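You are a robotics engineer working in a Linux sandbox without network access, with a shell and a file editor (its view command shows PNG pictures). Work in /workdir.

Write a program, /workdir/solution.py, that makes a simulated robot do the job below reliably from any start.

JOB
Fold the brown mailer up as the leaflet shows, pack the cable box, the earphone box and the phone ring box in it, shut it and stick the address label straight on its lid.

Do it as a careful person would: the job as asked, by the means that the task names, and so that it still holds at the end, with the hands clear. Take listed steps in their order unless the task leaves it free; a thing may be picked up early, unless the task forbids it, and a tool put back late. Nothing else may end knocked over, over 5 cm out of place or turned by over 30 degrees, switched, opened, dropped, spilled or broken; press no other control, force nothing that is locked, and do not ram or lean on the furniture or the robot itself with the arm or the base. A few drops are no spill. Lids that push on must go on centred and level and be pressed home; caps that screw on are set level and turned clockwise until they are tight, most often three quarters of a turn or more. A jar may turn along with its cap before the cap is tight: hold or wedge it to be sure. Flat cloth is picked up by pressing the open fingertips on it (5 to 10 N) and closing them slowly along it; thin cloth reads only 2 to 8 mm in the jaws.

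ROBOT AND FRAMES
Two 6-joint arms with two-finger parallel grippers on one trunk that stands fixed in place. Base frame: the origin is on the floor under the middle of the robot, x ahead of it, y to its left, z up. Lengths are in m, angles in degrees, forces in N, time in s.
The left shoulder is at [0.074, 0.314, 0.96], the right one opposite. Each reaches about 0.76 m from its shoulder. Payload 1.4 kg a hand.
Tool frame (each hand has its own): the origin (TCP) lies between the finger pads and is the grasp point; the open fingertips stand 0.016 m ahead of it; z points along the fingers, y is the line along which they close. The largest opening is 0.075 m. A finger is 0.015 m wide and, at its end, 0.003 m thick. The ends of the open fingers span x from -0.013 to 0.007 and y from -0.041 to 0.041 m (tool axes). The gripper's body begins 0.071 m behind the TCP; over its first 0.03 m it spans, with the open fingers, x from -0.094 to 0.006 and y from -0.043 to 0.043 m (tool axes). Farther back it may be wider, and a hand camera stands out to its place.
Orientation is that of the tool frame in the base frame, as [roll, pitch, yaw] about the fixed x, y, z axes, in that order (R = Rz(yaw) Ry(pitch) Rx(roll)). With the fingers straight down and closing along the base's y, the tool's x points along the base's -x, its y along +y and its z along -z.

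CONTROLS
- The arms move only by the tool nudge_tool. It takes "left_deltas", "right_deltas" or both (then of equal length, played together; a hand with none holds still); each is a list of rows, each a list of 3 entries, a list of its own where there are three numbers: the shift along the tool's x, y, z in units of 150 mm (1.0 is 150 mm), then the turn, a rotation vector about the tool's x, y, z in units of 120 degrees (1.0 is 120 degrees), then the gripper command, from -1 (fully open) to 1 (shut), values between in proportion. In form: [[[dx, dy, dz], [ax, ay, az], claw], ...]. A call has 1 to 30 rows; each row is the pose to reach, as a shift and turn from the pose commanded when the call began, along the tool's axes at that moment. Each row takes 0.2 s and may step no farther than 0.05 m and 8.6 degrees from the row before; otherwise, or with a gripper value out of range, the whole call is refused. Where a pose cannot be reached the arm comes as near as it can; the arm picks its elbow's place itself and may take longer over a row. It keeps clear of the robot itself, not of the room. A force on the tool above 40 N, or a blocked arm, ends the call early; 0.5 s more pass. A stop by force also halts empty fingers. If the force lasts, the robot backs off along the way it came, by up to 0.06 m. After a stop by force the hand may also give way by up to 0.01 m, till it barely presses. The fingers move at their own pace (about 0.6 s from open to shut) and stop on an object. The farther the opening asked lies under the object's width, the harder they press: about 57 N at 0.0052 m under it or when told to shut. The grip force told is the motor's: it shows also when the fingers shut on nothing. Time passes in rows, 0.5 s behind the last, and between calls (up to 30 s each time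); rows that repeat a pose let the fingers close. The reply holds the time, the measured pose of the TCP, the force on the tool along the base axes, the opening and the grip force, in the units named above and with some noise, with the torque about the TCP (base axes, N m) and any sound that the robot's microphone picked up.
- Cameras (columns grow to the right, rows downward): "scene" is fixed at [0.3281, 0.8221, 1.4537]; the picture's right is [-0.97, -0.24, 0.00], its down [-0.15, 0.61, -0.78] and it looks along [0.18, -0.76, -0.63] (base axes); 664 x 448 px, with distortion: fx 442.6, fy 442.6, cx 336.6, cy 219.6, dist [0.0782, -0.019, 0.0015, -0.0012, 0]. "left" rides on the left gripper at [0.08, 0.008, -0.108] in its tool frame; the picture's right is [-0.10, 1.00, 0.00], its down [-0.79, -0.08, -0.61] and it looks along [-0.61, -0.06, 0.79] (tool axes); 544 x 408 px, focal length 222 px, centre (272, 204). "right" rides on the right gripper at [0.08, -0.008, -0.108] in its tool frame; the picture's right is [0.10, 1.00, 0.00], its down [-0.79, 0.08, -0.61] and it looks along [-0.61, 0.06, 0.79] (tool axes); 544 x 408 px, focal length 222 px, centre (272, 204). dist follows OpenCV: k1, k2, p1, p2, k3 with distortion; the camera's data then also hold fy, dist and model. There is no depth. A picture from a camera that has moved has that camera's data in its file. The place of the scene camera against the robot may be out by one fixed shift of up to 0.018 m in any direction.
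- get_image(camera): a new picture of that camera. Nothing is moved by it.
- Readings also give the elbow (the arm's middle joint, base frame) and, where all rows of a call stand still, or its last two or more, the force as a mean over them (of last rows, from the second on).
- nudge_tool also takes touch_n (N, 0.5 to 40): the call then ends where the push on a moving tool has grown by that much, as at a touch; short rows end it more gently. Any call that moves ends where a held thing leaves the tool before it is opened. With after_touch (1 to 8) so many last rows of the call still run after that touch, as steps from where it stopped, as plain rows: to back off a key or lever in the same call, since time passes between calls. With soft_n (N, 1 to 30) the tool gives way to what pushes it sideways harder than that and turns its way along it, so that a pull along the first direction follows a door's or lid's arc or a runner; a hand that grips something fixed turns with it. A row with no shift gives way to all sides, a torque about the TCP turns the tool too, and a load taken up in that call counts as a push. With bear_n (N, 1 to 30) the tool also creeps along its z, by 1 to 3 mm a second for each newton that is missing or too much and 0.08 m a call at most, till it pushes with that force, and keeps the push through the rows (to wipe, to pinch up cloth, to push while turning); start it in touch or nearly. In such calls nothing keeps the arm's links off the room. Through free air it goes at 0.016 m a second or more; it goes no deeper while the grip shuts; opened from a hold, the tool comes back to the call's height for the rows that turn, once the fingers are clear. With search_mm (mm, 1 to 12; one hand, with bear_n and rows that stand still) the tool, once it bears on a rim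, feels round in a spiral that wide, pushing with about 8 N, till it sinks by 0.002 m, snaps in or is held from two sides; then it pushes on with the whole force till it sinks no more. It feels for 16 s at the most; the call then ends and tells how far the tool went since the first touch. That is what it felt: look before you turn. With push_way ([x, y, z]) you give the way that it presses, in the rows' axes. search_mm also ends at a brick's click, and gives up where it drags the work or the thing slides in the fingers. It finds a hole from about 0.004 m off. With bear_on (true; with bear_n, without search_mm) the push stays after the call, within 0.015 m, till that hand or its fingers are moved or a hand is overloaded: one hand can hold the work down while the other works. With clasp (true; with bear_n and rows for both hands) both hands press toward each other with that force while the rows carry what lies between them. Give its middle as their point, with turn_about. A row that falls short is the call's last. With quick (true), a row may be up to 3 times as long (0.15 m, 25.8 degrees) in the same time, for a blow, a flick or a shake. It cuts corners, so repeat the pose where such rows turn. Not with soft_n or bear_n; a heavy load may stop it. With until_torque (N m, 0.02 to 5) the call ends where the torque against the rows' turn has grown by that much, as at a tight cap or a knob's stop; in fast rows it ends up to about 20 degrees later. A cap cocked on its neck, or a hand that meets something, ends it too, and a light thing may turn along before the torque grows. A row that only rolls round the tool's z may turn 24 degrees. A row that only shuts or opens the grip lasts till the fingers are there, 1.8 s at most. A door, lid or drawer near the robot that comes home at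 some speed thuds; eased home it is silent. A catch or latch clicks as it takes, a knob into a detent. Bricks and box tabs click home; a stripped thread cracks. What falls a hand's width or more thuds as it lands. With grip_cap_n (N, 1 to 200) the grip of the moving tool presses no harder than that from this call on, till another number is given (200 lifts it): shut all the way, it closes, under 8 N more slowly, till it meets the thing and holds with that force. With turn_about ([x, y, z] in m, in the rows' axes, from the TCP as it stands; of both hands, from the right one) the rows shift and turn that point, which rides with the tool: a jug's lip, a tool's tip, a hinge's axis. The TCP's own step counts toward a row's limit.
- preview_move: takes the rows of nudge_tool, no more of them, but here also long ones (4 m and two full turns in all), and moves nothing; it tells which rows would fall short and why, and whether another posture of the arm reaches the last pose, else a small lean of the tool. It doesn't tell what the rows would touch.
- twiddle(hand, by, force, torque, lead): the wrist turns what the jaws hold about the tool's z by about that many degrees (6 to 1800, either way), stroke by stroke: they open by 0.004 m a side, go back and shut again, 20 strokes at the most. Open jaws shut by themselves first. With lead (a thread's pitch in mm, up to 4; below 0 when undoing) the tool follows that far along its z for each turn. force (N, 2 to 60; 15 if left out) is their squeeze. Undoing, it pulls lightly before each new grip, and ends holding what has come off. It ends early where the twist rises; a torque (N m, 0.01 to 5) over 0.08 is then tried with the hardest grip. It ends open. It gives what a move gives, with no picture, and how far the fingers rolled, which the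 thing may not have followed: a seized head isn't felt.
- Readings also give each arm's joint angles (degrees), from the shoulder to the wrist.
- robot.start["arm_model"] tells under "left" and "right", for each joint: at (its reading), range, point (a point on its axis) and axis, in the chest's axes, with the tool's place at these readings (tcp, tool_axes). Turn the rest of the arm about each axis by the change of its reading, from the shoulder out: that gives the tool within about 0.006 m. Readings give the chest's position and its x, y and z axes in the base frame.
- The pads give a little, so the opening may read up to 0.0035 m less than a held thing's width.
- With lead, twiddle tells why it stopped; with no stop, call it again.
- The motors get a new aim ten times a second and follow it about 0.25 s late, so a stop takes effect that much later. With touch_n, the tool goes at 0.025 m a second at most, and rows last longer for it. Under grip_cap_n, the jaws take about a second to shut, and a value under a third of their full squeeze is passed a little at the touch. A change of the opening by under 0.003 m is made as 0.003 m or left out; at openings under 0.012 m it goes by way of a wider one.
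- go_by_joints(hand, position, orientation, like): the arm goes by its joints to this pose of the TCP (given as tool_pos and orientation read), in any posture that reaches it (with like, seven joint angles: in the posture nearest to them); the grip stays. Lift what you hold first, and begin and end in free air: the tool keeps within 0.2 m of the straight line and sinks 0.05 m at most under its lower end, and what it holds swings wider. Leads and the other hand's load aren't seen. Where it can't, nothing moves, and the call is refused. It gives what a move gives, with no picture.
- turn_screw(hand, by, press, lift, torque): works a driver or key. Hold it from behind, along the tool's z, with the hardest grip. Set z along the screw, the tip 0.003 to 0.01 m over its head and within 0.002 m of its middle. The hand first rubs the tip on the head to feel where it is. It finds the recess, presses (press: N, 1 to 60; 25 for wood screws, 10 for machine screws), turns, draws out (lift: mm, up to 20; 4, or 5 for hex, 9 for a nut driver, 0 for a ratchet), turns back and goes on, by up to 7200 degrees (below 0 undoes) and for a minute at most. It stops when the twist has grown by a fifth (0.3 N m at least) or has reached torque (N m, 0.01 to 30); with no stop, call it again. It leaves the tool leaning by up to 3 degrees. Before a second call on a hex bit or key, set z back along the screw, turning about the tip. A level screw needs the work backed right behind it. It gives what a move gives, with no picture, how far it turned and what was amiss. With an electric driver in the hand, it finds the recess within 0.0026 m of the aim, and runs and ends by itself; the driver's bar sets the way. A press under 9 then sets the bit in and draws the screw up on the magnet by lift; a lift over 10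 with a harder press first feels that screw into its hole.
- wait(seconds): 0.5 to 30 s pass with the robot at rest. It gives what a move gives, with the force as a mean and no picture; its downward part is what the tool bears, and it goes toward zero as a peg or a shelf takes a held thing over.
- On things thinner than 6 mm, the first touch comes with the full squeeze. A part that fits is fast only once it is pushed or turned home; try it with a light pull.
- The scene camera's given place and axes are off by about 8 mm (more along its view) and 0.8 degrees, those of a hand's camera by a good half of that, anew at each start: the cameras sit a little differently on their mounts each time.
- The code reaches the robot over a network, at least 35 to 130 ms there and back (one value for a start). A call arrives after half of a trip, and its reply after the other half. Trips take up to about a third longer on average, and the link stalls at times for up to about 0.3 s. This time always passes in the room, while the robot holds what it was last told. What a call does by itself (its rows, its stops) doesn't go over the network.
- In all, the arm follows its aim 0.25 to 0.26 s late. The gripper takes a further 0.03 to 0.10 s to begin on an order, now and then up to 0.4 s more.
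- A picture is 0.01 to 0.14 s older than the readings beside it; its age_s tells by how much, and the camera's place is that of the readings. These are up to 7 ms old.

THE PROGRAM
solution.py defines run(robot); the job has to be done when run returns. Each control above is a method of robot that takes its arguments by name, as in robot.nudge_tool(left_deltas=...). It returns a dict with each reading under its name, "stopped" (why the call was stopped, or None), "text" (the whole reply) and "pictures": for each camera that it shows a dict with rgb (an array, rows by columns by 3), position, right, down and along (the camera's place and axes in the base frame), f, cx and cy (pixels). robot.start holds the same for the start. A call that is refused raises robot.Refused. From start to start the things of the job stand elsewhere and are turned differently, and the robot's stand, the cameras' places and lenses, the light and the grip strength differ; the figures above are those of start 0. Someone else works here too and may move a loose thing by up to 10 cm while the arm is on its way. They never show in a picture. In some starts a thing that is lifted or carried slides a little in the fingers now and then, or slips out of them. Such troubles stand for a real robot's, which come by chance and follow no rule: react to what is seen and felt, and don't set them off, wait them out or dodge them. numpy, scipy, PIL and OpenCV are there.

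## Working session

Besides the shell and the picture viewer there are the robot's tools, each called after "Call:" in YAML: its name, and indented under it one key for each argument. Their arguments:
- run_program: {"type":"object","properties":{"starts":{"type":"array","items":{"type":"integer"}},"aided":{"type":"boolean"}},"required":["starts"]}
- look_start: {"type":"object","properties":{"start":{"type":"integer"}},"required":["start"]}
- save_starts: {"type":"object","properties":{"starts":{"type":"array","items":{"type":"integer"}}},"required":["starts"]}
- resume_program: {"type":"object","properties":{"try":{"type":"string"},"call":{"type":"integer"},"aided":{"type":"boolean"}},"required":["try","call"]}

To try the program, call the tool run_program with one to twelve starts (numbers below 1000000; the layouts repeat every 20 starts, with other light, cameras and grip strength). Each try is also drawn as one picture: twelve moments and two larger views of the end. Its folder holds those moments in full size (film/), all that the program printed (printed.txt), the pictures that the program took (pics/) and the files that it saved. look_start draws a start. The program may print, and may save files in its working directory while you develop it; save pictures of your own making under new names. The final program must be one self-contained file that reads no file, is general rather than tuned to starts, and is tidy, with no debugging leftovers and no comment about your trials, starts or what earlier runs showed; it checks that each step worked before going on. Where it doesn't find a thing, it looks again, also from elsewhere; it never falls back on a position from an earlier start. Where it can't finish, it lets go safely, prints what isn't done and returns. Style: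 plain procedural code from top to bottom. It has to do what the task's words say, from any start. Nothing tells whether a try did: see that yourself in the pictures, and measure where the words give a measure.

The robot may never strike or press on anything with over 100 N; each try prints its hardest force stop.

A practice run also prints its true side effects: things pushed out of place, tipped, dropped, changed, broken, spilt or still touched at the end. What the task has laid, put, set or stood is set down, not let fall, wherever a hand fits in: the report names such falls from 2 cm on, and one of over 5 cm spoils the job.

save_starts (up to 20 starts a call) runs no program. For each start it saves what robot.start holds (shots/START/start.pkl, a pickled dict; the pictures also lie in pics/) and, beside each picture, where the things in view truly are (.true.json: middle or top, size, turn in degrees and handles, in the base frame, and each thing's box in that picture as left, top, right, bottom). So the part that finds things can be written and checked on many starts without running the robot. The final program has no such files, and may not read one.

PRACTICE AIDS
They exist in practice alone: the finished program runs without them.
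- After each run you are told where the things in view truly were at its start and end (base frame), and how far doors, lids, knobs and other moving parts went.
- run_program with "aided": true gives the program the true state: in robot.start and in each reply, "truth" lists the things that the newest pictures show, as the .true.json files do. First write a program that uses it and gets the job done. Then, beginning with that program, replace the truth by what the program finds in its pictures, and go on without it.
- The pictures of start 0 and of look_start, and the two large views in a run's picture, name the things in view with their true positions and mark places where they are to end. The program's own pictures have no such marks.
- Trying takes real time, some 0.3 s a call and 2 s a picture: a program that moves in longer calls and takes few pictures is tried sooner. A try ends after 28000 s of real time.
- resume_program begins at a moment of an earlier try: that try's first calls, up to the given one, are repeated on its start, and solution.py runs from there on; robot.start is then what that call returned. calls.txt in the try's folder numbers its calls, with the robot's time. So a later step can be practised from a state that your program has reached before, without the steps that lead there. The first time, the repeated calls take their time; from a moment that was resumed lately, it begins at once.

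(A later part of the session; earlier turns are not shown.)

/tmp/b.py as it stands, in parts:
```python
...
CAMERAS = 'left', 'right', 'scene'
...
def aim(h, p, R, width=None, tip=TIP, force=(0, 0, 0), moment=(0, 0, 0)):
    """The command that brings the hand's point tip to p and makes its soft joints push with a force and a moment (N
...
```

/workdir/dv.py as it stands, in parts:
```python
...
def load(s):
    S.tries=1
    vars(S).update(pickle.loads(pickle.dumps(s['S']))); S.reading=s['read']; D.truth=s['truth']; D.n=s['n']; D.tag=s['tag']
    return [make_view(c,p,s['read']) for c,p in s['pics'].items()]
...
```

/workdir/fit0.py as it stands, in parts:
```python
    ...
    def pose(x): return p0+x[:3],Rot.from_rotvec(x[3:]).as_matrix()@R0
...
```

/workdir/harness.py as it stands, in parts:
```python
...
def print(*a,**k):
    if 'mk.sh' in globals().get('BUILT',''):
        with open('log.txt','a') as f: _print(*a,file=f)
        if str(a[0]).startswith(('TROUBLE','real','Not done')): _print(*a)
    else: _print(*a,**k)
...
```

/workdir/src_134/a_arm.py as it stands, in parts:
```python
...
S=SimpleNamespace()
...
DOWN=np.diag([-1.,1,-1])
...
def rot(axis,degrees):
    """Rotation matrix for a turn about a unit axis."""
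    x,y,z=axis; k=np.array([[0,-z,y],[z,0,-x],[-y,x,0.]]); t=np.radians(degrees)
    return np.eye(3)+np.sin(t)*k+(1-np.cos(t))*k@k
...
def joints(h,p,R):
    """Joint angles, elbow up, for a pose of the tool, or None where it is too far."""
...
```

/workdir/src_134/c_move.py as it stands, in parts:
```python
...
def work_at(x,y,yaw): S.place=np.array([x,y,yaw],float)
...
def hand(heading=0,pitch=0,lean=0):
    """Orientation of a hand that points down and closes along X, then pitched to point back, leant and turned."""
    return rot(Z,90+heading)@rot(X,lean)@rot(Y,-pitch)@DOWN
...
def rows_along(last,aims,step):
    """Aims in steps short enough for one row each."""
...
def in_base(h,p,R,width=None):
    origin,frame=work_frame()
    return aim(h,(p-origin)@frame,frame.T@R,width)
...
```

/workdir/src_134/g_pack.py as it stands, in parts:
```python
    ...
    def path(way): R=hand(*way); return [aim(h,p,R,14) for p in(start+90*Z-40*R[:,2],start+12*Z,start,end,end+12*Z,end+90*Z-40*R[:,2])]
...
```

```bash
cd /workdir; cat src/a_arm.py; cat harness.py
```

```text
"""Fold the brown mailer, pack three boxes in it, shut it and stick the address label on its lid.

Lengths are in mm, angles in degrees and forces in N. Hand poses are given in a work frame that stands on
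the table under the thing in hand. For the mailer its X points right and its Y to the back wall.
"""
import itertools
import re
from types import SimpleNamespace
import cv2
import numpy as np
from scipy.ndimage import gaussian_filter1d, map_coordinates
from scipy.optimize import least_squares
from scipy.spatial.transform import Rotation
X,Y,Z=np.eye(3)
HANDS=('left','right')
SIDE={'left':-1,'right':1}
OTHER={'left':'right','right':'left'}
TABLE_TOP=750.
"# Everything that is known about the robot and the scene."
S=SimpleNamespace()
class Trouble(Exception):
    """A step did not work."""
"## Arms"
JOINT_AXES=np.array([Z,Y,Y,Y,-Z,X])
JOINT_POINTS=np.array([(60,0,919),(80,0,960),(80,0,1224),(325,0,1284),(399,0,1284),(434,0,1284.)])
JOINT_ZERO=np.array([0,0,90,0,90,0.])
JOINT_LOW=np.array([-148,-88,2,-88,2,-118.])
JOINT_HIGH=np.array([173,118,175,88,178,118.])
"# N mm per radian."
JOINT_STIFFNESS=np.array([80,80,80,10,10,10.])*1000
DOWN=np.diag([-1.,1,-1])
"# Points of the hand: between the fingertips and between the pads."
TIP=np.array([0,0,16.])
PAD=np.array([0,0,4.])
def unit(v): return v/(np.linalg.norm(v,axis=-1,keepdims=True)+1e-12)
def rot(axis,degrees):
    """Rotation matrix for a turn about a unit axis."""
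    x,y,z=axis; k=np.array([[0,-z,y],[z,0,-x],[-y,x,0.]]); t=np.radians(degrees)
    return np.eye(3)+np.sin(t)*k+(1-np.cos(t))*k@k
def arm(h,q):
    """Pose of the tool at joint angles q, with each joint's place, axis and link orientation."""
    s=SIDE[h]; R,t=np.eye(3),-300.*s*Y; places,axes,links=[],[],[]
    for i,(axis,point) in enumerate(zip(JOINT_AXES,JOINT_POINTS)):
        axis=axis*(s if i in(0,4,5) else 1); places.append(R@point+t); axes.append(R@axis)
        R=R@rot(axis,q[i]-JOINT_ZERO[i]); t=places[-1]-R@point; links.append(R)
    return R@[565.3,0,1240]+t,R@np.array([Z,Y,-X]),np.array(places),np.array(axes),links
def joints(h,p,R):
    """Joint angles, elbow up, for a pose of the tool, or None where it is too far."""
    s=SIDE[h]; z=R[:,2]; wrist=p-44*R[:,0]-166.3*z-[60,-300*s,960]
    turn=np.arctan2(wrist[1],wrist[0]); out=np.array([np.cos(turn),np.sin(turn),0]); across=np.array([-out[1],out[0],0])
    link=unit(z-across*(z@across)); wrist=wrist-74*link; r,height=wrist@out-20,wrist[2]
    upper,fore,far=264,np.hypot(245,60),np.hypot(r,height)
    if far>=upper+fore: return None
    q2=np.pi/2-np.arctan2(height,r)-np.arccos(np.clip((upper**2+far**2-fore**2)/(2*upper*far),-1,1))
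    slope=np.arctan2(60,245)-np.arctan2(height-upper*np.cos(q2),r-upper*np.sin(q2))
    q4=(np.arctan2(-link[2],link@out)-slope+np.pi)%(2*np.pi)-np.pi
    x=np.cross(across,link); q6=s*np.arctan2(R[:,0]@np.cross(z,x),R[:,0]@x)
    return np.degrees([s*turn,q2,slope-q2+np.pi/2,q4,np.pi/2-s*np.arcsin(np.clip(z@across,-1,1)),q6])
def slack(h,p,R):
    """How far the joints are from their limits at this pose, and the elbow from being straight."""
    q=joints(h,p,R)
    return -99 if q is None else min(*(q-JOINT_LOW),*(JOINT_HIGH-q),(q[2]-13.8)**2/150)
def read_pose(h,reading): return 1000*np.array(reading[h+'_tool_pos']),Rotation.from_euler('xyz',reading[h+'_orientation'],degrees=True).as_matrix()
"## Shapes"
"# Blocks round the right arm as (link, x from, x to, y from, y to, z from, z to); the first three follow the opening."
ARM_BLOCKS=np.array([(0,-15,8,-42,42,-10,16),(0,-50,8,-52,52,-40,-10),(0,-92,8,-62,62,-72,-48),(0,-96,8,-44,44,-103,-70),(0,-74,-14,-28,28,-190,-100),(0,62,100,-28,12,-140,-88),(0,0,70,-16,6,-125,-105),(1,-28,45,-26,26,-26,26),(2,-25,103,-28,28,-25,88),(3,0,280,-38,40,25,95),(4,-40,40,-42,42,0,300)],float)
"# A finger's sections as (z, x of its sloping side, thickness); its straight side is at x = 6.5."
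FINGER_SECTIONS=np.array([(-70,-80,24),(-53,-62,22),(-43,-53,18.5),(-33,-44,14.5),(-24,-36,10.5),(-15.5,-29,7),(-8,-23,5.2),(-1,-16.8,4.3),(5,-11.4,3.6),(10,-6.9,3.3),(13,-1.5,3.2),(16,1,3.2)])
def finger_points():
    """Points spread over the finger on the side of +y, with the jaws shut."""
    points=[]
    for z in np.arange(16,-70,-2.5):
        x0,thick=[np.interp(z,FINGER_SECTIONS[:,0],c) for c in FINGER_SECTIONS.T[1:]]
        for x in np.linspace(x0,6.5,int((6.5-x0)/4)+2): points+=[(x,0,z),(x,thick*(.35+.65*(x-x0)/(6.5-x0)),z)]
    return np.array(points)
FINGER=finger_points()
def arm_blocks(h,p,R,width):
    """Centres, axes and half sizes of the blocks round an arm."""
    p,R,places,_,links=arm(h,joints(h,p,R)); mirror=np.diag([1,SIDE[h],1]); link=ARM_BLOCKS[:,0].astype(int)
    spans=ARM_BLOCKS[:,1:].reshape(-1,3,2).copy(); spans[:3,1]-=np.array([-1,1])*(75-width)/2
    axes=(np.array([R,*links[4:0:-1]])@mirror)[link]
    return np.einsum('kij,kj->ki',axes,spans.mean(2))+np.array([p,*places[4:0:-1]])[link],axes,np.diff(spans)[...,0]/2
def blocks(*spans,origin=(0,0,0),R=np.eye(3)):
    """Blocks from their spans along the axes of a frame."""
    spans=np.array(spans,float).reshape(-1,3,2)
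    return spans.mean(2)@R.T+origin,np.tile(R,(len(spans),1,1)),np.diff(spans)[...,0]/2
def some(shape,part): return tuple(x[part] for x in shape)
def joined(*shapes): return tuple(np.concatenate(x) for x in zip(*shapes))
def gap(a,b):
    """Least distance between two sets of blocks, by separating axes."""
    A,B=np.broadcast_arrays(a[1].transpose(0,2,1)[:,None],b[1].transpose(0,2,1)[None])
    axes=np.concatenate([A,B,np.cross(A[:,:,:,None],B[:,:,None]).reshape(*A.shape[:2],9,3)],2)
    length=np.linalg.norm(axes,axis=-1,keepdims=True); axes=np.where(length>1e-3,axes/(length+1e-9),axes[:,:,:1])
    apart=abs(axes@(a[0][:,None]-b[0])[...,None])[...,0]
    return (apart-(abs(axes@a[1][:,None])*a[2][:,None,None]).sum(-1)-(abs(axes@b[1][None])*b[2][None,:,None]).sum(-1)).max(2).min()
TRUNK=blocks((-100,156,-500,500,740,850),(0,135,-365,-235,740,1000),(0,135,235,365,740,1000))
TABLE=blocks((150,1000,-900,900,700,TABLE_TOP))
def mailer_panels():
    """Each panel of the flat mailer: its parent, a point on its hinge, the way it folds up, and its outline."""
    def mirrored(*half): return [*half,*[(-x,y) for x,y in half[::-1]]]
    panels={'base':(None,None,None,mirrored((88.3,-51.5),(88.3,51.5))),'front':('base',(0,-51.5),-X,mirrored((85,-51.5),(85,-109.5))),'back':('base',(0,51.5),X,mirrored((85,51.5),(85,109.3))),'lid':('back',(0,109.3),X,mirrored((77,109.3),(77,209))),'flap':('lid',(0,209),X,mirrored((73.3,209),(72,243),(66,256),(52,261.5)))}
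    ear=[(85,108),(105.6,106),(131.3,91.8),(132.5,60.5),(128,54.5),(85,54.5)]
    wing=[(76.8,203),(126,186.6),(126.5,154.5),(112,135),(99,120.5),(86,113),(76.8,111.5)]
    for h,s in SIDE.items():
        for name,parent,hinge,outline in (('back ear','back',85,ear),('front ear','front',85,[(x,-y) for x,y in ear]),('outer','base',88.3,[(88.3,-53.2),(146.4,-53.2),(146.4,53.2),(88.3,53.2)]),('top',h+' outer',146.4,[(146.4,-49),(153.1,-49),(153.1,49),(146.4,49)]),('inner',h+' top',153.1,[(153.1,-49),(208.6,-46.6),(208.6,46.6),(153.1,49)]),('wing','lid',76.8,wing)):
            panels[h+' '+name]=(parent,(hinge*s,0),-s*Y,[(x*s,y) for x,y in outline])
    return panels
PANELS=mailer_panels()
HINGES=list(PANELS)[1:]
def panel_frames(fold):
    """Place of each panel at the given hinge angles; the base may also rock backward, roll to a side or be up."""
    rock,roll=rot(-X,fold.get('rock',0)),rot(Y,fold.get('roll',0))
    back,side=np.array([0,51.5,1.5]),np.array([88.3*np.sign(fold.get('roll',0)),0,1.5])
    frames={'base':(roll@rock,roll@(back-rock@back-side)+side+fold.get('up',0)*Z)}
    for name in HINGES:
        parent,point,axis,_=PANELS[name]; turn,point=rot(axis,fold.get(name,0)),np.array([*point,1.5]); R,t=frames[parent]
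        frames[name]=(R@turn,R@(point-turn@point)+t)
    return frames
def sides_of(outline):
    """Outward normals and offsets of a convex outline's sides."""
    corners=np.array(outline,float); normals=unit((np.roll(corners,-1,0)-corners)[:,::-1]*[1,-1])
    normals*=np.sign(((corners-corners.mean(0))*normals).sum(1))[:,None]
    return normals,(corners*normals).sum(1)
def outside(points,name):
    """How far points, in a panel's own frame, lie outside its outline."""
    normals,offsets=sides_of(PANELS[name][3])
    return (points[...,:2]@normals.T-offsets).max(-1)
def panel_points(name):
    corners=np.array(PANELS[name][3])
    grid=np.stack(np.meshgrid(*[np.linspace(a,b,int((b-a)/14)+2) for a,b in zip(corners.min(0),corners.max(0))]),-1).reshape(-1,2)
    points=np.vstack([grid[outside(grid,name)<.1],corners,(corners+np.roll(corners,1,0))/2])
    return np.c_[points,np.full(len(points),1.5)]
PANEL_POINTS={name:panel_points(name) for name in PANELS}
def sheet(fold):
    """Points spread over the whole mailer."""
    return np.vstack([PANEL_POINTS[name]@R.T+t for name,(R,t) in panel_frames(fold).items()])
def point_gap(points,shape):
    """Least distance, along their axes, from blocks to points."""
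    return (abs((points-shape[0][:,None])@shape[1])-shape[2][:,None]).max(2).min()
# development hooks: truth comparison, saving of state and pictures
import glob,pickle,os,sys,time,traceback
np.set_printoptions(precision=1,suppress=True,linewidth=200)
D=SimpleNamespace(n=0,truth={},shots=[],step=0,key=None,tag='')
TRUE={'front wall':'front','back wall':'back','lid':'lid','tuck flap':'flap'}
for _h in HANDS:
    for _a,_b in(('front ear','front ear'),('back ear','back ear'),('outer wall','outer'),('wall top','top'),('inner wall','inner'),('lid wing','wing')): TRUE[_h+' '+_a]=_h+' '+_b
_print=print
def print(*a,**k):
    if 'mk.sh' in globals().get('BUILT',''):
        with open('log.txt','a') as f: _print(*a,file=f)
        if str(a[0]).startswith(('TROUBLE','real','Not done')): _print(*a)
    else: _print(*a,**k)
def short(n): return n if ' ' not in n else ''.join(w[0] for w in n.split())
def dbg(*a): pass
def audit(*a): pass
def note(name,r):
    D.n+=1
    if name in('nudge_tool','wait'):
        f=sys._getframe(2)
        while f.f_code.co_name in('go','move','rest','settle','_rest'): f=f.f_back
        T=getattr(D,'trace',None)
        if T is None: T=D.trace=open('trace.txt','w',1)
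        try: _print(D.n,'%s:%d'%(f.f_code.co_name,f.f_lineno),*['%s %s F%s w%.1f'%(h[0],where(h)[0].round().astype(int),(np.array(r[h+'_ft_force'])@work_frame()[1]).round().astype(int),opening(h)) for h in HANDS],file=T)
        except Exception: pass
    if r.get('heard'): print('   heard',r['heard'])
    if r.get('stopped'): print('   stop',r['stopped'][:70])
    new={TRUE.get(t['name'][13:],t['name']):dict(t,t=D.n) for t in r.get('truth',[])}; D.truth.update(new)
    if 'brown mailer' in new and new['brown mailer']['tilt']<2:
        b=new['brown mailer']
        for n,kids,e in(('back',('lid','left back ear','right back ear'),Y),('front',('left front ear','right front ear'),-Y),('left outer',('left top',),-X),('right outer',('right top',),X)):
            k=next((k for k in kids if k in new),None)
            if n not in new and k:
                p=(np.array(new[k]['pivot'])-b['centre'])@rot(Z,b['yaw'])*1000; D.truth[n]=dict(t=D.n,now=(np.degrees(np.arctan2(p[2],p@e-(51.5 if e[1] else 88.3)))+90)%360-90)
def state(): return pickle.loads(pickle.dumps({k:v for k,v in vars(S).items() if k not in('robot','clues','reading')}))
def keep(views):
    f=sys._getframe(2); chain=[]
    while f and f.f_code.co_name not in('run','attempt') and len(chain)<3: chain.append(f.f_code.co_name); f=f.f_back
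    D.tag='<'.join(chain)
    D.shots.append(dict(tag=D.tag,n=D.n,pics={v.camera:v.picture for v in views},read={k:v for k,v in S.reading.items() if k not in('pictures','truth','text')},truth=dict(D.truth),S=state(),args={k:v for k,v in sys._getframe(2).f_locals.items() if k in('expected','others')}))
def true_place(T):
    b=T['brown mailer']; pose=np.r_[np.array(b['centre'][:2])*1000,b['yaw']]
    if b['tilt']>30: pose[:2]+=(rot(Z,b['yaw'])@Y)[:2]*51.5*(np.cos(np.radians(b['tilt']))-1)
    return pose,b['tilt']
def verdict(result,T,n):
    out=['%d/%d'%(result.found,result.missed)]; fold=dict(zip(FOLDS,result.x[3:]))
    if 'brown mailer' not in T: return out+[result.x[:3].round(),*['%s=%.0f'%(short(k),v) for k,v in fold.items() if abs(v)>8]]
    pose,tilt=true_place(T); out+=[pose.round().astype(int),'e',(result.x[:3]-pose).round().astype(int)]
    if tilt>1: out.append('tilt=%.0f(%+.0f)'%(tilt,fold['rock']-tilt))
    for k in HINGES:
        if k in T and T[k]['t']>n-4:
            d=fold[k]-T[k]['now']; old=D.__dict__.setdefault('shown',{})
            o=old.get(k,(0,0))
            if abs(d-o[1])>(12 if k[-3:] in('top','ner') else 5) or abs(T[k]['now']-o[0])>5: out.append('%s=%.0f(%+.0f)'%(short(k),T[k]['now'],d)); old[k]=T[k]['now'],d
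    return out
def judge(result,views):
    v=verdict(result,D.truth,D.n); key=np.r_[v[1],v[3]] if len(v)>3 and isinstance(v[2],str) and v[2]=='e' else None; last=getattr(D,'last',None)
    if key is None or last is None or len(v)>4 or abs(key-last).max()>4 or not result.good or result.missed>.15*result.found: print(' ',len(D.shots)-1,D.tag[5:].split('<')[0],*v,'' if result.good else 'BAD'); D.last=key
def judge_thing(name,result):
    t=D.truth.get({'label':'address label','mailer':'brown mailer'}.get(name,name)); x=result.x[:3]
    e=x-[t['centre'][0]*1000,t['centre'][1]*1000,t['yaw']] if t else 0*x; e[2]=(e[2]+90)%180-90
    print(' ',len(D.shots)-1,name,'%d/%d'%(result.found,result.missed),result.x[:6].round().astype(int),*(['e',e.round().astype(int),'z %.0f'%(t['centre'][2]*1000-758),'tilt',t['tilt']] if t else []),'' if result.good else 'BAD')
def judge_held(name,result): print(' ',len(D.shots)-1,'held',name,'%d/%d'%(result.found,result.missed),result.x)
def peek(tag=''):
    views=pictures('scene'); T=D.truth
    if 'brown mailer' in T:
        pose,tilt=true_place(T); print('   peek',len(D.shots)-1,tag,pose.round().astype(int),'z%.0f tilt %.0f'%(T['brown mailer']['centre'][2]*1000,tilt),*['%s=%.0f'%(short(k),T[k]['now']) for k in HINGES if k in T and T[k]['t']==D.n and abs(T[k]['now']-S.fold[k])>11])
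_rest=rest
def rest(t):
    _rest(t)
    if t>=4 and 'brown mailer' in D.truth: peek(sys._getframe(1).f_code.co_name)
def snag(e): print('   snag',['%s:%d'%(f.name,f.lineno) for f in traceback.extract_tb(e.__traceback__)][1:5]); peek('snag')
def checkpoint(k,name):
    call('wait',seconds=.5); D.step=k; print('== %d %s call %d t %.0f'%(k,name,D.n,S.reading['clock']))
    pickle.dump((state(),D.n,k,D.truth),open('/workdir/st/n_%.2f_%.0f_%.0f.pkl'%(S.reading['clock'],*1000*np.array(S.reading['chest position'][:2])),'wb'))
def restore(robot):
    begin(robot); note('start',robot.start); D.n=0
    if robot.start['clock']<.4: return 0
    def off(f): 
        a=pickle.load(open(f,'rb'))[0]['aims']
        return sum(np.linalg.norm(a[h].pose[0]-read_pose(h,robot.start)[0]) for h in HANDS)
    fs=[f for f in glob.glob('/workdir/st/n_*.pkl') if abs(float(f.split('_')[1])-robot.start['clock'])<.26]
    f=min(fs,key=lambda f:abs(float(f.split('_')[1])-robot.start['clock'])*100+off(f)); st,D.n,k,D.truth=pickle.load(open(f,'rb')); vars(S).update(st); S.stirred=dict(S.stirred) if isinstance(S.stirred,dict) else {}; print('resumed',f)
    return k
def dev_run(robot,last=99,retry=False):
    first=restore(robot); t0=time.time(); last=last if last>=0 else first-last-1
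    try:
        for k,(step,*a) in enumerate(STEPS):
            if first<=k<=last: checkpoint(k,' '.join([step.__name__,*a])); attempt(step,*a) if retry else step(*a)
        checkpoint(min(last+1,len(STEPS)),'end')
    except Trouble as e: print('TROUBLE',D.step,e,[f.name for f in traceback.extract_tb(e.__traceback__)][1:5]); pictures(*CAMERAS); give_up()
    finally: pickle.dump(D.shots,open('shots.pkl','wb')); print('real %.0f s, began %s'%(time.time()-t0,time.strftime('%H:%M:%S',time.gmtime(t0))))
```

```bash
cd /workdir; cat > solution.py <<'E'
def run(robot):
    r=robot.start
    print(r['text'][:1500])
    for c in('scene','left','right'):
        r=robot.get_image(camera=c)
        print(c,[(t['name'][6:],t.get('now'),t['centre'],t.get('tilt'),t.get('yaw')) for t in r.get('truth',[]) if 'mailer' in t['name']])
    raise SystemExit
E
sed -n '1,/def side_aims/p' src/f_walls.py
```

```text
"## Getting ready"
def calibrate():
    """Learn the cameras' and joints' errors from the fingers and from the flat mailer."""
    park(*HANDS,width=75); views=pictures(*CAMERAS)
    for view in views[:2]:
        first=S.robot.start['pictures'][view.camera]['rgb']
        S.mounts[view.camera]=find_mount(view.camera,view.picture|{'rgb':np.maximum(view.picture['rgb'],first)})
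    for view in views: learn_wood(view)
    result=locate('mailer','right',lambda more:find_blank(views+more[:1])); adopt(result); work_at(*result.x[:3])
    for spot,heading,pitch,lean in(((150,-20,130),30,15,0),((170,50,120),75,35,0),((140,20,110),0,12,35)):
        place=S.place; work_at(np.clip(place[0],330,400),place[1],-90)
        aims={h:[aim(h,np.multiply(spot,(s,1,1)),hand(heading*s,pitch,lean*s))] for h,s in SIDE.items()}
        work_at(*place); move(aims,step=45); look()
    park(*HANDS)
def note_obstacle(name,frames,*span): S.obstacles[name]=blocks(span,origin=frames[1][0],R=frames[0][0])
def survey():
    """Find what stands round the mailer."""
    S.obstacles={}
    note_obstacle('feeder',standing(locate('label','right',find_label).x),-62,62,-40,105,-75,3)
    S.tray=locate('tray','left',find_tray).x; note_obstacle('tray',standing(S.tray),-127,127,-77,77,0,21)
    note_obstacle('leaflet',leaning(locate('leaflet','right',find_leaflet).x),-212,212,-5,300,-30,3)
    park(*HANDS); look()
def clearance(points,place):
    """How far points of the mailer are from the other things when it stands at this place."""
    return point_gap(points@rot(Z,place[2]).T+[*place[:2],TABLE_TOP],joined(*S.obstacles.values()))
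def clear_place(xs,ys,yaws,fold,hardest,*shunned):
    """The place with the most room for the mailer and for the hardest aims of the next steps."""
    points,now=sheet(S.fold|fold),S.place
    def margins(place):
        work_at(*place); found=[1.5*clearance(points,place),30-abs(place[0]-xs[0])/6-abs(place[2]+90)/2,40-abs(place[1])/10]
        found+=[point_gap(mailer_points(),shape)/2 for shape in shunned]
        return found+[min(room(h,goal,goal.width or 0)) for h,goal in hardest()] if found[0]>0 else[found[0]-99]
    place=best(itertools.product(xs,ys,yaws),margins); work_at(*now)
    return np.array(place,float)
def is_shut(): return S.fold['lid']+S.fold['back']>177.5
def drag(goal):
    """Slide the flat or the shut mailer toward a place under two fingers."""
    start=S.place; spots=[(60,0,61)] if is_shut() else[(100,10,3)]+[(100,75,3),(100,165,3)]*int(S.fold['back']<4)
    def margins(option):
        (x,y,z),heading,pitch=option; found=[]
        for place in(goal,start):
            work_at(*place); aims={h:aim(h,(x*s,y,z),hand(heading*s,pitch),force=-8*Z) for h,s in SIDE.items()}
            found+=room('left',aims['left'],0,[],[{}])+room('right',aims['right'],0,[arm_blocks('left',*aims['left'].pose,0)],[{}])
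        return found
    (x,y,z),heading,pitch=best(itertools.product(spots,(20,45,70,95),(10,20,30)),margins); work_at(*start)
    def both(height,**push): return {h:[aim(h,(x*s,y,z+height),hand(heading*s,pitch),0,**push)] for h,s in SIDE.items()}
    move(both(87),step=40); look()
    if np.linalg.norm(S.place-start)>8: return
    move(both(9),step=40); move(both(0,force=-8*Z),step=4)
    start=S.place; poses={h:where(h) for h in HANDS}; paths={h:[] for h in HANDS}; t=np.linspace(1/8,1,8)[:,None]; points=sheet(S.fold)
    routes=[start+(goal-start)*t**power+detour*np.sin(np.pi*t**.5)*Y for detour in(0,-35,35) for power in itertools.product((1,.5,2),repeat=3)]
    for place in best(routes,lambda route:[min(clearance(points,place),15) for place in route]):
        last=S.place; work_at(*place)
        for h,(p,R) in poses.items():
            way=8*(np.r_[place[:2]-last[:2],0]+(rot(Z,place[2])-rot(Z,last[2]))@p)@work_frame()[1]
            paths[h].append(aim(h,p,R,force=4.5*way/(np.linalg.norm(way)+3)-8*Z))
    move(paths,step=12); move({h:[aim(h,where(h)[0]+up*Z,where(h)[1]) for up in(3,100)] for h in HANDS},step=25); look()
def slide(goal):
    for _ in range(5):
        if(abs(S.place-goal)<(8,8,3)).all(): break
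        drag(goal)
    require((abs(S.place-goal)<(15,15,6)).all(),'the mailer does not lie square'); park(*HANDS)
def carry(h,goal):
    S.box_place=goal; go(h,holding(h,{'up':6})); work_at(*goal); go(h,holding(h,{'up':6}),holding(h,{},-2*Z),step=15); look()
def shift_box(goal):
    """Carry the open box to a place by its front wall."""
    h='right' if S.load else 'left'; S.box_place=goal
    if(abs(S.place-goal)>(14,20,6)).any(): park(OTHER[h]); take_wall(h); carry(h,goal)
    free_wall(h); park(*HANDS); look()
def put_back():
    """Take the mailer to the place where it is worked on, if it has strayed from there."""
    flat=S.fold['front']<35; goal=S.flat_place if flat else S.box_place
    if goal is None or S.grips or S.fold['rock'] or(abs(S.place-goal)<(26,26,9)).all(): return
    dbg(print('   put back',S.place.round(),goal))
    if flat or is_shut(): park(*HANDS); slide(goal)
    elif S.fold['lid']<25: shift_box(goal)
def square_up():
    def hardest(): return [('right',goal) for goal in(aim('right',(88,228,2),hand(0,17,50)),aim('right',(50,228,10),hand(0,25,8),60),under_flap(136,1),over_flap(30,220))]
    S.flat_place=clear_place(range(335,270,-10),range(-120,120,10),(-90,-100,-110),{},hardest); slide(S.flat_place)
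"## Back and front walls"
def lifted(angle):
    """The folds when the flap is pushed up and the back wall follows."""
    return {'back':angle,'lid':min(9,.55*angle),'flap':0}
def under_flap(angle,push):
    return touch('right','flap',(45,228),lifted(angle) if push else{'back':angle},hand(0,np.clip(20-angle/5,-5,20),50),push,drag=-push*X)
def lift_flap():
    """Raise the flap off the table by the friction of one finger against its edge."""
    h,tip,squeeze='right',fingertip(-1,60),-5.5*X
    if S.fold['back']>5: return
    def at_edge(angle,pitch,force,lift=0,level=1.5):
        p=on('flap',72.5,228,fold=lifted(angle))
        return aim(h,p+(level-1.5)*Z,hand(0,pitch+min(angle,22),8),60,tip,force+lift*unit(np.cross(X,p-[0,51.5,1.5])))
    pitch=best(range(10,31,5),lambda pitch:room(h,at_edge(0,pitch,squeeze),60)[:1]+[60-pitch]); R=hand(0,pitch,8)
    pin('left',[(x,38,75) for x in(-45,-65,-90)],30,-squeeze[:2]/2,[at_edge(angle,pitch,squeeze) for angle in(0,30)],[lifted(30)],-500*Z,60,[0])
    go(h,aim(h,(80,228,55),R,60,tip),step=40); look(); trim=settle(h,np.array([80,228,12.]),R,60,tip)*[1,1,0]
    go(h,aim(h,trim+[80,228,-4],R,60,tip),step=4); edge=np.array([72.5,228,where(h,tip)[0][2]]); give=compliance(h,edge,R,tip)[2]
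    go(h,aim(h,edge,R,60,tip,squeeze-Z*(give@squeeze+3)/give[2]),step=8); go(h,at_edge(0,pitch,squeeze,0,edge[2]),step=5)
    go(h,*[at_edge(angle,pitch,squeeze,.5,edge[2]) for angle in range(5,31,5)],step=25); rest(10)
    go(h,at_edge(30,pitch,5*X)); unpin('left'); go(h,aim(h,(170,205,110),hand(0,17,50),0)); look({'back':9,'lid':0},{'back':0})
    require(S.fold['back']>5,'the flap did not come up')
def push_flap():
    """Reach under the flap and push it up."""
    if S.fold['back']>28: return
    lift_flap(); h='right'; angle=S.fold['back']; p=on('flap',0,228)*[1,1,0]+2*Z; R=hand(0,20-angle/5,50); go(h,aim(h,p+[100,0,70],R,0))
    pin('left',[(-58,y,56) for y in(0,-5)],25,(0,1),[under_flap(a,1) for a in(50,78)],[lifted(80)],250*Y)
    go(h,aim(h,p+88*X,R),aim(h,p+48*X,R),step=12); go(h,*[under_flap(a,1) for a in np.linspace(angle+12,78,6)],step=25); rest(10)
    go(h,*[under_flap(a,0) for a in(60,45,28)],step=22); unpin('left'); look({'back':40},{'back':angle})
    require(S.fold['back']>28,'the back wall did not come up')
def pin_side(path,folds): pin('left',[(-175,5,75),(-190,5,75),(-194,13,56)],23,(0,.5),path,[lifted(angle) for angle in(90,110,125,137)]+folds,headings=[90])
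def fold_back():
    if S.fold['back']>66: return
    h='right'; angle=S.fold['back']; pin_side([under_flap(136,1)],[])
    start=under_flap(angle-20,0); right=work_frame()[1][:,0]
    if where(h)[0][0]>100: go(h,offset(start,100*right+70*Z),offset(start,80*right+4*Z))
    go(h,start); go(h,*[under_flap(a,1) for a in np.linspace(angle,136,7)]); rest(15)
    go(h,*[under_flap(a,0) for a in(115,90,62)],step=25); p,R=where(h); go(h,aim(h,p+70*X,R)); unpin('left'); park('left')
    look({'back':78},{'back':angle}); require(S.fold['back']>66,'the back wall does not stand')
def over_flap(angle,spot,away=0):
    return touch('right','flap',(0,spot),{'back':angle,'lid':0},hand(0,np.interp(angle,(35,85),(28,18)),20),0,60,away=away,face=-1)
def rock():
    """Tip the mailer onto its back wall, so that the front wall sticks up."""
    h='right'; angle=S.fold['back']+.7*S.fold['lid']
    go(h,aim(h,(120,-20,225),hand(0,14,25),60),over_flap(angle+8,262,35),over_flap(angle+8,241,5))
    go(h,*[over_flap(a,np.interp(a,(30,angle),(220,238))) for a in np.linspace(angle,30,6)],step=12)
    go(h,aim(h,where(h)[0]+[60,0,100],hand(0,28,25)),aim(h,(150,0,250),hand(60,20))); look({'rock':angle-6},{'rock':0})
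    require(S.fold['rock']>55,'the mailer did not tip over')
def fold_front():
    """Hold the front wall and bring the base down again, which folds the wall."""
    h='right'
    if S.fold['front']>35 and not S.fold['rock']: return
    if S.fold['rock']<55: rock()
    take_wall(h); go(h,holding(h,{'rock':58}),step=15); start=S.place; S.box_place=clear_place((392,385),range(-120,120,10),(-90,-100),{'rock':0,'front':100},lambda:[(h,under_flap(130,1)),*side_aims('left')]); path=[]
    for tilt,angle,t,push in((50,14,0,3),(42,30,0,4),(34,45,.1,3.5),(24,60,.4,2.5),(12,78,.75,2),(0,100,1,1.5)):
        work_at(*start+t*(S.box_place-start)); path.append(holding(h,{'rock':tilt,'front':angle},-push*rot(-X,tilt)@Z))
    go(h,*path,step=12); rest(3); S.fold['rock']=0; look({'front':100},{'rock':75,'front':-20})
    require(S.fold['front']>75,'the front wall did not fold')
def press_back():
    """Crease the back wall far over, so that it stands upright afterward."""
    h='right'; angle=S.fold['back']-10; R=hand(30,0,30)
    down=[touch(h,name,(30,spot),{'back':a},R,push,drag=-.4*push*rot(X,a)@Y) for name,spot,a,push in(('flap',228,128,1),('lid',180,129,1),('lid',135,130,1.2),('back',90,131,2))]
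    go(h,aim(h,(160,20,170),hand(0,15,40),0),aim(h,on('flap',45,228,fold={'back':angle})+[70,8,0],hand(0,10,50)),under_flap(angle,0))
    go(h,*[under_flap(a,1) for a in np.linspace(angle+12,120,5)]); go(h,*down,step=15)
    go(h,*[touch(h,'back',(30,96),{'back':a},R,push) for a,push in((140,6),(150,14),(156,22))],step=8); rest(25)
    go(h,*down[::-1],*[under_flap(a,0) for a in(115,95,80)],step=25); p,R=where(h); go(h,aim(h,p+80*X,R))
    look({'back':98,'lid':3,'front':49,'left back ear':-44,'right back ear':-44},{'left back ear':-15,'right back ear':-15})
    go(h,aim(h,p+[140,0,20],R),aim(h,(175,-20,170),hand(0,15,40)))
def press_walls():
    pin_side([under_flap(130,1),wall_grip('right',0)],[lifted(155)])
    if S.grips: free_wall('right'); look({'front':S.fold['front']})
    if S.fold['back']<89: press_back()
    unpin('left'); go('left',aim('left',(-150,-20,150),hand(-45,25))); look({'front':S.fold['front']})
    require(S.fold['back']>87 and S.fold['front']>38,'the front and back walls do not stand')
"## Side walls"
"# How a hand is turned as it sweeps an ear in, as (ear's angle, heading, pitch, lean)."
EAR_SWEEPS={'back':np.array([(-44,0,5,48),(0,0,8,48),(45,10,32,45),(90,28,32,45),(130,15,38,42),(160,0,38,40)]),'front':np.array([(0,-30,15,30),(45,-18,28,33),(90,0,30,28),(140,0,26,14)])}
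def side_aims(h):
```

Call:
resume_program:
  try: "135_start618"
  call: 366
  aided: true

```text
start 618: the program crashed; ended at 388 s after 1 calls; force stops 1, the hardest at 40 N; side effects: ob box front is still touched; ob box left inner is still touched; picture: runs/136_start618/film.png
truly, at the start (base frame, m): brown mailer middle [0.229, -0.068, 0.751], turned -92.0 degrees; cable box middle [0.383, 0.415, 0.762], turned 9.0 degrees; brown mailer inside top [0.233, -0.068, 0.753], turned -92.0 degrees; earphone box middle [0.391, 0.338, 0.762], turned 1.0 degrees; phone ring box middle [0.399, 0.26, 0.762], turned 12.0 degrees; address label middle [0.361, -0.365, 0.825], turned -90.0 degrees; brown mailer back wall middle [0.309, -0.07, 0.751], turned to -0.0 degrees (shut 90.0, open 0.0); brown mailer left back ear middle [0.31, 0.038, 0.751], turned to 0.0 degrees (shut 90.0, open 0.0); brown mailer left outer wall middle [0.232, 0.05, 0.751], turned to -0.0 degrees (shut 90.0, open 0.0); picking tray middle [0.391, 0.338, 0.757], turned 6.0 degrees; brown mailer lid middle [0.388, -0.072, 0.751], turned to -0.0 degrees (shut 90.0, open 0.0); brown mailer front wall middle [0.148, -0.065, 0.751], turned to -0.0 degrees (shut 90.0, open 0.0); brown mailer right back ear middle [0.305, -0.177, 0.751], turned to 0.0 degrees (shut 90.0, open 0.0); brown mailer right outer wall middle [0.225, -0.185, 0.751], turned to -0.0 degrees (shut 90.0, open 0.0); brown mailer left wall top middle [0.233, 0.082, 0.751], turned to -0.0 degrees (shut 90.0, open 0.0); brown mailer left lid wing middle [0.391, 0.026, 0.751], turned to 0.0 degrees (shut 90.0, open 0.0)
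truly, at the end (base frame, m): brown mailer middle [0.407, -0.07, 0.753], turned -96.0 degrees; cable box middle [0.383, 0.415, 0.762], turned 9.0 degrees; brown mailer inside top [0.411, -0.07, 0.754], turned -96.0 degrees; earphone box middle [0.391, 0.338, 0.762], turned 1.0 degrees; phone ring box middle [0.399, 0.26, 0.762], turned 12.0 degrees; brown mailer left outer wall middle [0.416, 0.018, 0.783], turned to 89.5 degrees (shut 90.0, open 0.0); brown mailer left inner wall middle [0.415, 0.009, 0.786], turned to 103.9 degrees (shut 90.0, open 0.0); brown mailer left wall top middle [0.416, 0.014, 0.813], turned to 70.6 degrees (shut 90.0, open 0.0); brown mailer left back ear middle [0.448, 0.011, 0.783], turned to 89.4 degrees (shut 90.0, open 0.0); brown mailer front wall middle [0.354, -0.065, 0.782], turned to 87.3 degrees (shut 90.0, open 0.0); brown mailer right front ear middle [0.343, -0.171, 0.78], turned to 0.0 degrees (shut 90.0, open 0.0); brown mailer right outer wall middle [0.394, -0.187, 0.752], turned to 0.7 degrees (shut 90.0, open 0.0); brown mailer back wall middle [0.461, -0.076, 0.781], turned to 83.5 degrees (shut 90.0, open 0.0); brown mailer left lid wing middle [0.481, 0.02, 0.861], turned to 0.1 degrees (shut 90.0, open 0.0); brown mailer right wall top middle [0.391, -0.219, 0.752], turned to 0.1 degrees (shut 90.0, open 0.0); brown mailer right back ear middle [0.464, -0.179, 0.777], turned to -39.9 degrees (shut 90.0, open 0.0)
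truly, parts that move: brown mailer back wall turns from 90 (shut) to 0 (open) degrees: -0 at the start, -0 to 161.8 on the way, 83.5 at the end; brown mailer left back ear turns from 90 (shut) to 0 (open) degrees: 0 at the start, -43.5 to 172 on the way, 89.4 at the end; brown mailer left outer wall turns from 90 (shut) to 0 (open) degrees: -0 at the start, -1.6 to 90.6 on the way, 89.5 at the end; brown mailer lid turns from 90 (shut) to 0 (open) degrees: -0 at the start, -1.9 to 11.9 on the way, 0.7 at the end; brown mailer front wall turns from 90 (shut) to 0 (open) degrees: -0 at the start, -0 to 97.8 on the way, 87.3 at the end; brown mailer right back ear turns from 90 (shut) to 0 (open) degrees: 0 at the start, -76.2 to 0.9 on the way, -39.9 at the end; brown mailer right outer wall turns from 90 (shut) to 0 (open) degrees: -0 at the start, -0 to 0.9 on the way, 0.7 at the end; brown mailer left wall top turns from 90 (shut) to 0 (open) degrees: -0 at the start, -0.1 to 85.5 on the way, 70.6 at the end
clock: 388.1
left_tool_pos: [0.4011, 0.0318, 0.7708]
left_orientation: [174.9, 27.6, 170.3]
left_ft_force: [0.5, -0.2, 0.0]
left_moment: [-0.07, -0.09, 0.01]
left_gripper_width: 0.0206
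left_finger_force: 0.0
left_joint angles: [42.5, 39.0, 0.0, 103.6, 16.4, 108.9, 30.5]
left_elbow: [0.1971, 0.174, 1.165]
right_tool_pos: [0.3488, -0.1062, 0.8144]
right_orientation: [-171.8, 39.8, -89.5]
right_ft_force: [-0.7, 0.1, 0.5]
right_moment: [-0.1, -0.11, 0.05]
right_gripper_width: 0.0023
right_finger_force: 60.6
right_joint angles: [24.7, 13.9, 0.0, 135.8, 3.3, 58.7, -55.2]
right_elbow: [0.136, -0.265, 1.2158]
left joints allow a turn about the tool's z of: [50.0, -90.0]
chest position: [0.0001, 0.0, 0.9599]
chest axes: [[1.0, 0.0, 0.0], [0.0, 1.0, 0.0], [0.0, 0.0, 1.0]]
stops so far: 1, the hardest at 40 N
stopped in row 2 (left hand): the force on the tool passed its limit at 40 N (the readings are from after the stop); the commanded pose is now the measured one
Traceback (most recent call last):
  File "solution.py", line 6, in run
    print(c,[(t['name'][6:],t.get('now'),t['centre'],t.get('tilt'),t.get('yaw')) for t in r.get('truth',[]) if 'mailer' in t['name']])
                                         ~^^^^^^^^^^
KeyError: 'centre'
```

```bash
cd /workdir; cp snap/final_d.py solution.py; ls runs | tail -2
```

```text
135_start618
136_start618
```

```bash
cd /workdir; cat dv.py | head -40; grep -n "def let_go" -A8 src/*.py; grep -h "try [0-9]" runs/1{02,13,23,35}_*/printed.txt | cut -c1-200; cat runs/135_start618/pics/359_scene.json | head -c 600
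```

```text
import sys,glob,pickle,json,time,os
for _f in sorted(glob.glob('/workdir/src/[a-z]_*.py'))+['/workdir/harness.py']: exec(compile(open(_f).read(),_f,'exec'))
def shots(run,start): return pickle.load(open('/workdir/runs/%03d_start%d/shots.pkl'%(run,start),'rb'))
def load(s):
    S.tries=1
    vars(S).update(pickle.loads(pickle.dumps(s['S']))); S.reading=s['read']; D.truth=s['truth']; D.n=s['n']; D.tag=s['tag']
    return [make_view(c,p,s['read']) for c,p in s['pics'].items()]
def bgr(p): return (255*(p['rgb'][...,::-1]/255.)**.7).astype(np.uint8).copy()
def overlay(views,scale=1,masks=None):
    clues,found,d=S.clues; i=0; out=[]
    for v,c in zip(views,clues):
        im=cv2.resize(bgr(v.picture) if masks is None else cv2.cvtColor(((masks(v)+1)*100).astype(np.uint8),8),None,fx=2,fy=2)
        for k in range(len(c.seen)):
            p=(c.centre[k]+d[i]*c.normal[k]+.5)*2-.5; e=c.normal[k][::-1]*[1,-1]*4
            cv2.line(im,tuple(((p-e)*16).astype(int)),tuple(((p+e)*16).astype(int)),((0,255,0) if c.outline[k] else (255,255,0)) if found[i] else ((0,0,255) if c.outline[k] else (255,0,255)),1,cv2.LINE_AA,4); i+=1
        if v.camera=='scene' and len(c.seen): im=cv2.resize(cv2.getRectSubPix(im,(544,408),tuple(2*c.centre.mean(0))),None,fx=2,fy=2)
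        out.append(cv2.resize(im,(int(544*scale),int(408*scale)),interpolation=cv2.INTER_AREA))
    return out
def save(I,n=3):
    while len(I)%n and len(I)>n: I.append(I[0]*0)
    cv2.imwrite('/workdir/v/a.png',np.vstack([np.hstack(I[i:i+n]) for i in range(0,len(I),n)]))
def replay(s):
    """repeat a saved look"""
    global pictures
    views=load(s); old=pictures; pictures=lambda *c:views
    try: look(s['args'].get('expected',{}),*s['args'].get('others',()))
    except Trouble as e: print(e)
    pictures=old
    return views
src/h_lid.py:43:def let_go(h):
src/h_lid.py-44-    """Release whatever part of the mailer the hand holds."""
src/h_lid.py-45-    if h not in S.grips or S.grips[h][0]=='front': return free_wall(h)
src/h_lid.py-46-    del S.grips[h]; s,name=SIDE[h],h+' wing'; p,R=where(h); axes=frames_at({})['lid'][0]
src/h_lid.py-47-    if S.fold[name]<120: go(h,*[aim(h,p,R,40)]*2,aim(h,p-88*R[:,2],R),step=20)
src/h_lid.py-48-    else: go(h,*[aim(h,p,R,25)]*2,aim(h,p+axes@[15*s,4,10],R,60),aim(h,p+axes@[72*s,42,10],R),step=10); S.fold[name]=103
src/h_lid.py-49-def fold_wing(h):
src/h_lid.py-50-    """Swing a wing round and pinch it against the lid; the hand keeps that hold."""
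src/h_lid.py-51-    s,name=SIDE[h],h+' wing'; tip=fingertip(s,60)
fold_wing, try 1: the mailer was not seen clearly.
pack, try 1: the phone ring box slipped out.
crease_side, try 1: the right side did not come up.
pack, try 1: the phone ring box slipped out.
pack, try 1: the cable box is not between the fingers.
pack, try 2: the cable box is not between the fingers.
pack, try 3: the cable box is not between the fingers.
push_flap, try 1: a move was stopped: stopped in row 3 (left hand): the force on the tool passed its limit at 40 N (the readings are from after the stop); the commanded pose is now the measured one.
push_flap, try 1: a move was stopped: stopped in row 2 (left hand): the force on the tool passed its limit at 40 N (the readings are from after the stop); the commanded pose is now the measured one.
push_flap, try 1: a move was stopped: stopped in row 2 (left hand): the force on the tool passed its limit at 40 N (the readings are from after the stop); the commanded pose is now the measured one.
pack, try 1: the cable box slipped out.
pack, try 2: the cable box slipped out.
pack, try 3: the cable box slipped out.
push_flap, try 1: a hand gave way: stopped (left hand): the force on the tool passed its limit at 40 N (the readings are from after the stop); the commanded pose is now the measured one.
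roll_side, try 1: a move was stopped: stopped in row 2 (right hand): the force on the tool passed its limit at 40 N (the readings are from after the stop); the commanded pose is now the measured one.
pack, try 1: left hand would fall short: row 2 (row 2: the arm would meet the robot's body; short by 0.022 m and 0.0 degrees; no clear posture reaches the last pose from here; it does with the tool tu
pack, try 2: left hand would fall short: row 4, 5 (row 4: the arm would meet the robot's body; short by 0.01 m and 2.0 degrees; no clear posture reaches the last pose from here; it does with the tool 
pack, try 3: left hand would fall short: row 4, 5 (row 4: the arm would meet the robot's body; short by 0.01 m and 2.0 degrees; no clear posture reaches the last pose from here; it does with the tool 
pack, try 1: the phone ring box slipped out.
roll_side, try 1: a move was stopped: stopped in row 2 (left hand): the force on the tool passed its limit at 40 N (the readings are from after the stop); the commanded pose is now the measured one.
roll_side, try 2: left hand would fall short: row 6, 7, 8, 9 (row 6: joint 4 at its end (1 is at the shoulder); short by 0.01 m and 1.0 degrees; no clear posture reaches the last pose from here; it do
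roll_side, try 3: left hand would fall short: row 6, 7, 8, 9 (row 6: joint 4 at its end (1 is at the shoulder); short by 0.01 m and 2.0 degrees; no clear posture reaches the last pose from here; it do
roll_side, try 4: left hand would fall short: row 5, 6, 7, 8, 9 (row 5: joint 4 at its end (1 is at the shoulder); short by 0.023 m and 4.0 degrees; no clear posture reaches the last pose from here; i
roll_side, try 5: left hand would fall short: row 4, 5, 6, 7, 8, 9 (row 4: joint 4 at its end (1 is at the shoulder); short by 0.011 m and 2.0 degrees; no clear posture reaches the last pose from here
{"position": [0.038, 0.1293, 1.7818], "right": [-0.4458, -0.8951, 0.0], "down": [-0.829, 0.4128, -0.3773], "along": [0.3377, -0.1682, -0.9261], "f": 478.4, "cx": 336.6, "cy": 219.6, "fy": 478.4, "dist": [0.0782, -0.019, 0.0015, -0.0012, 0], "model": "radial", "age_s": 0.024}
```

View /workdir/runs/136_start618/film.png

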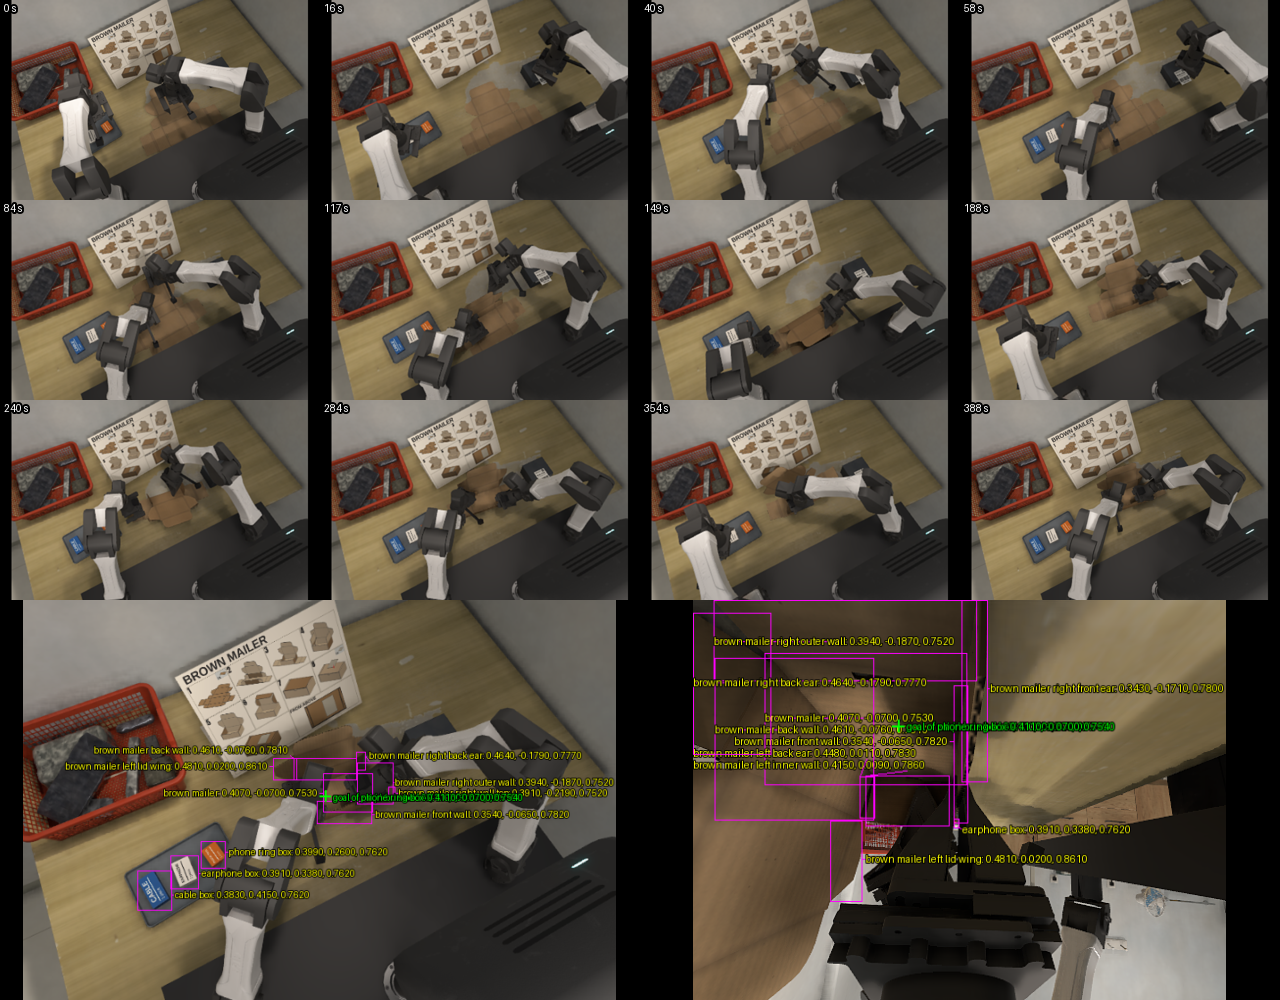

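```bash
cd /workdir; cat > k30.py <<'E'
from dv import *
import glob
class R_: start={}
E_=[]
for f in sorted(glob.glob('st/n_*.pkl'),key=os.path.getmtime)[-400:]:
    st=pickle.load(open(f,'rb'))[0]
    if 'errors' in st: E_.append(np.r_[st['errors']['left'],st['errors']['right']])
E_=np.array(E_); print(E_.mean(0),E_.std(0),E_.min(0),E_.max(0),sep='\n')
S.errors={c:np.zeros(6) for c in CAMERAS}; work_at(405,-72,-96); S.obstacles={}
h='left'
g=in_base(h,(270,330,984),rot(Z,-30)@DOWN); print('park',joints(h,*g.command))
for R in(hand(0,33),hand(-45,30)):
  for y in(-38,-5):
    a=aim(h,(-180,y,160),R,30)
    print(y,[ '%.0f'%joints(h,*r.command)[3] for r in [a]+rows_along(a,[g],45)],a.pose[0])
E
OMP_NUM_THREADS=1 python3 k30.py
```

```text
[-0.2  0.1 -0.1  0.3  0.3  0.6  0.   0.3 -0.4  0.6  0.3 -0.9]
[1.3 0.6 0.5 2.4 0.9 2.3 1.5 0.4 0.4 1.4 1.4 1.7]
[-2.6 -1.8 -1.7 -6.1 -1.5 -3.2 -4.5 -0.6 -1.6 -2.6 -1.7 -4. ]
[3.2 2.1 1.2 5.1 2.2 4.2 2.8 1.6 0.8 3.7 4.1 2.9]
park [ -1.8  -5.1 104.9  80.2  90.  -31.8]
-38 ['30', '38', '47', '56', '64', '73', '80'] [377.4 111.9 923.4]
-5 ['30', '37', '44', '52', '59', '67', '74', '80'] [410.2 108.4 923.4]
-38 ['33', '42', '51', '59', '67', '74', '80'] [381.  117.2 923.9]
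-5 ['35', '42', '49', '56', '62', '69', '75', '80'] [413.8 113.8 923.9]
```

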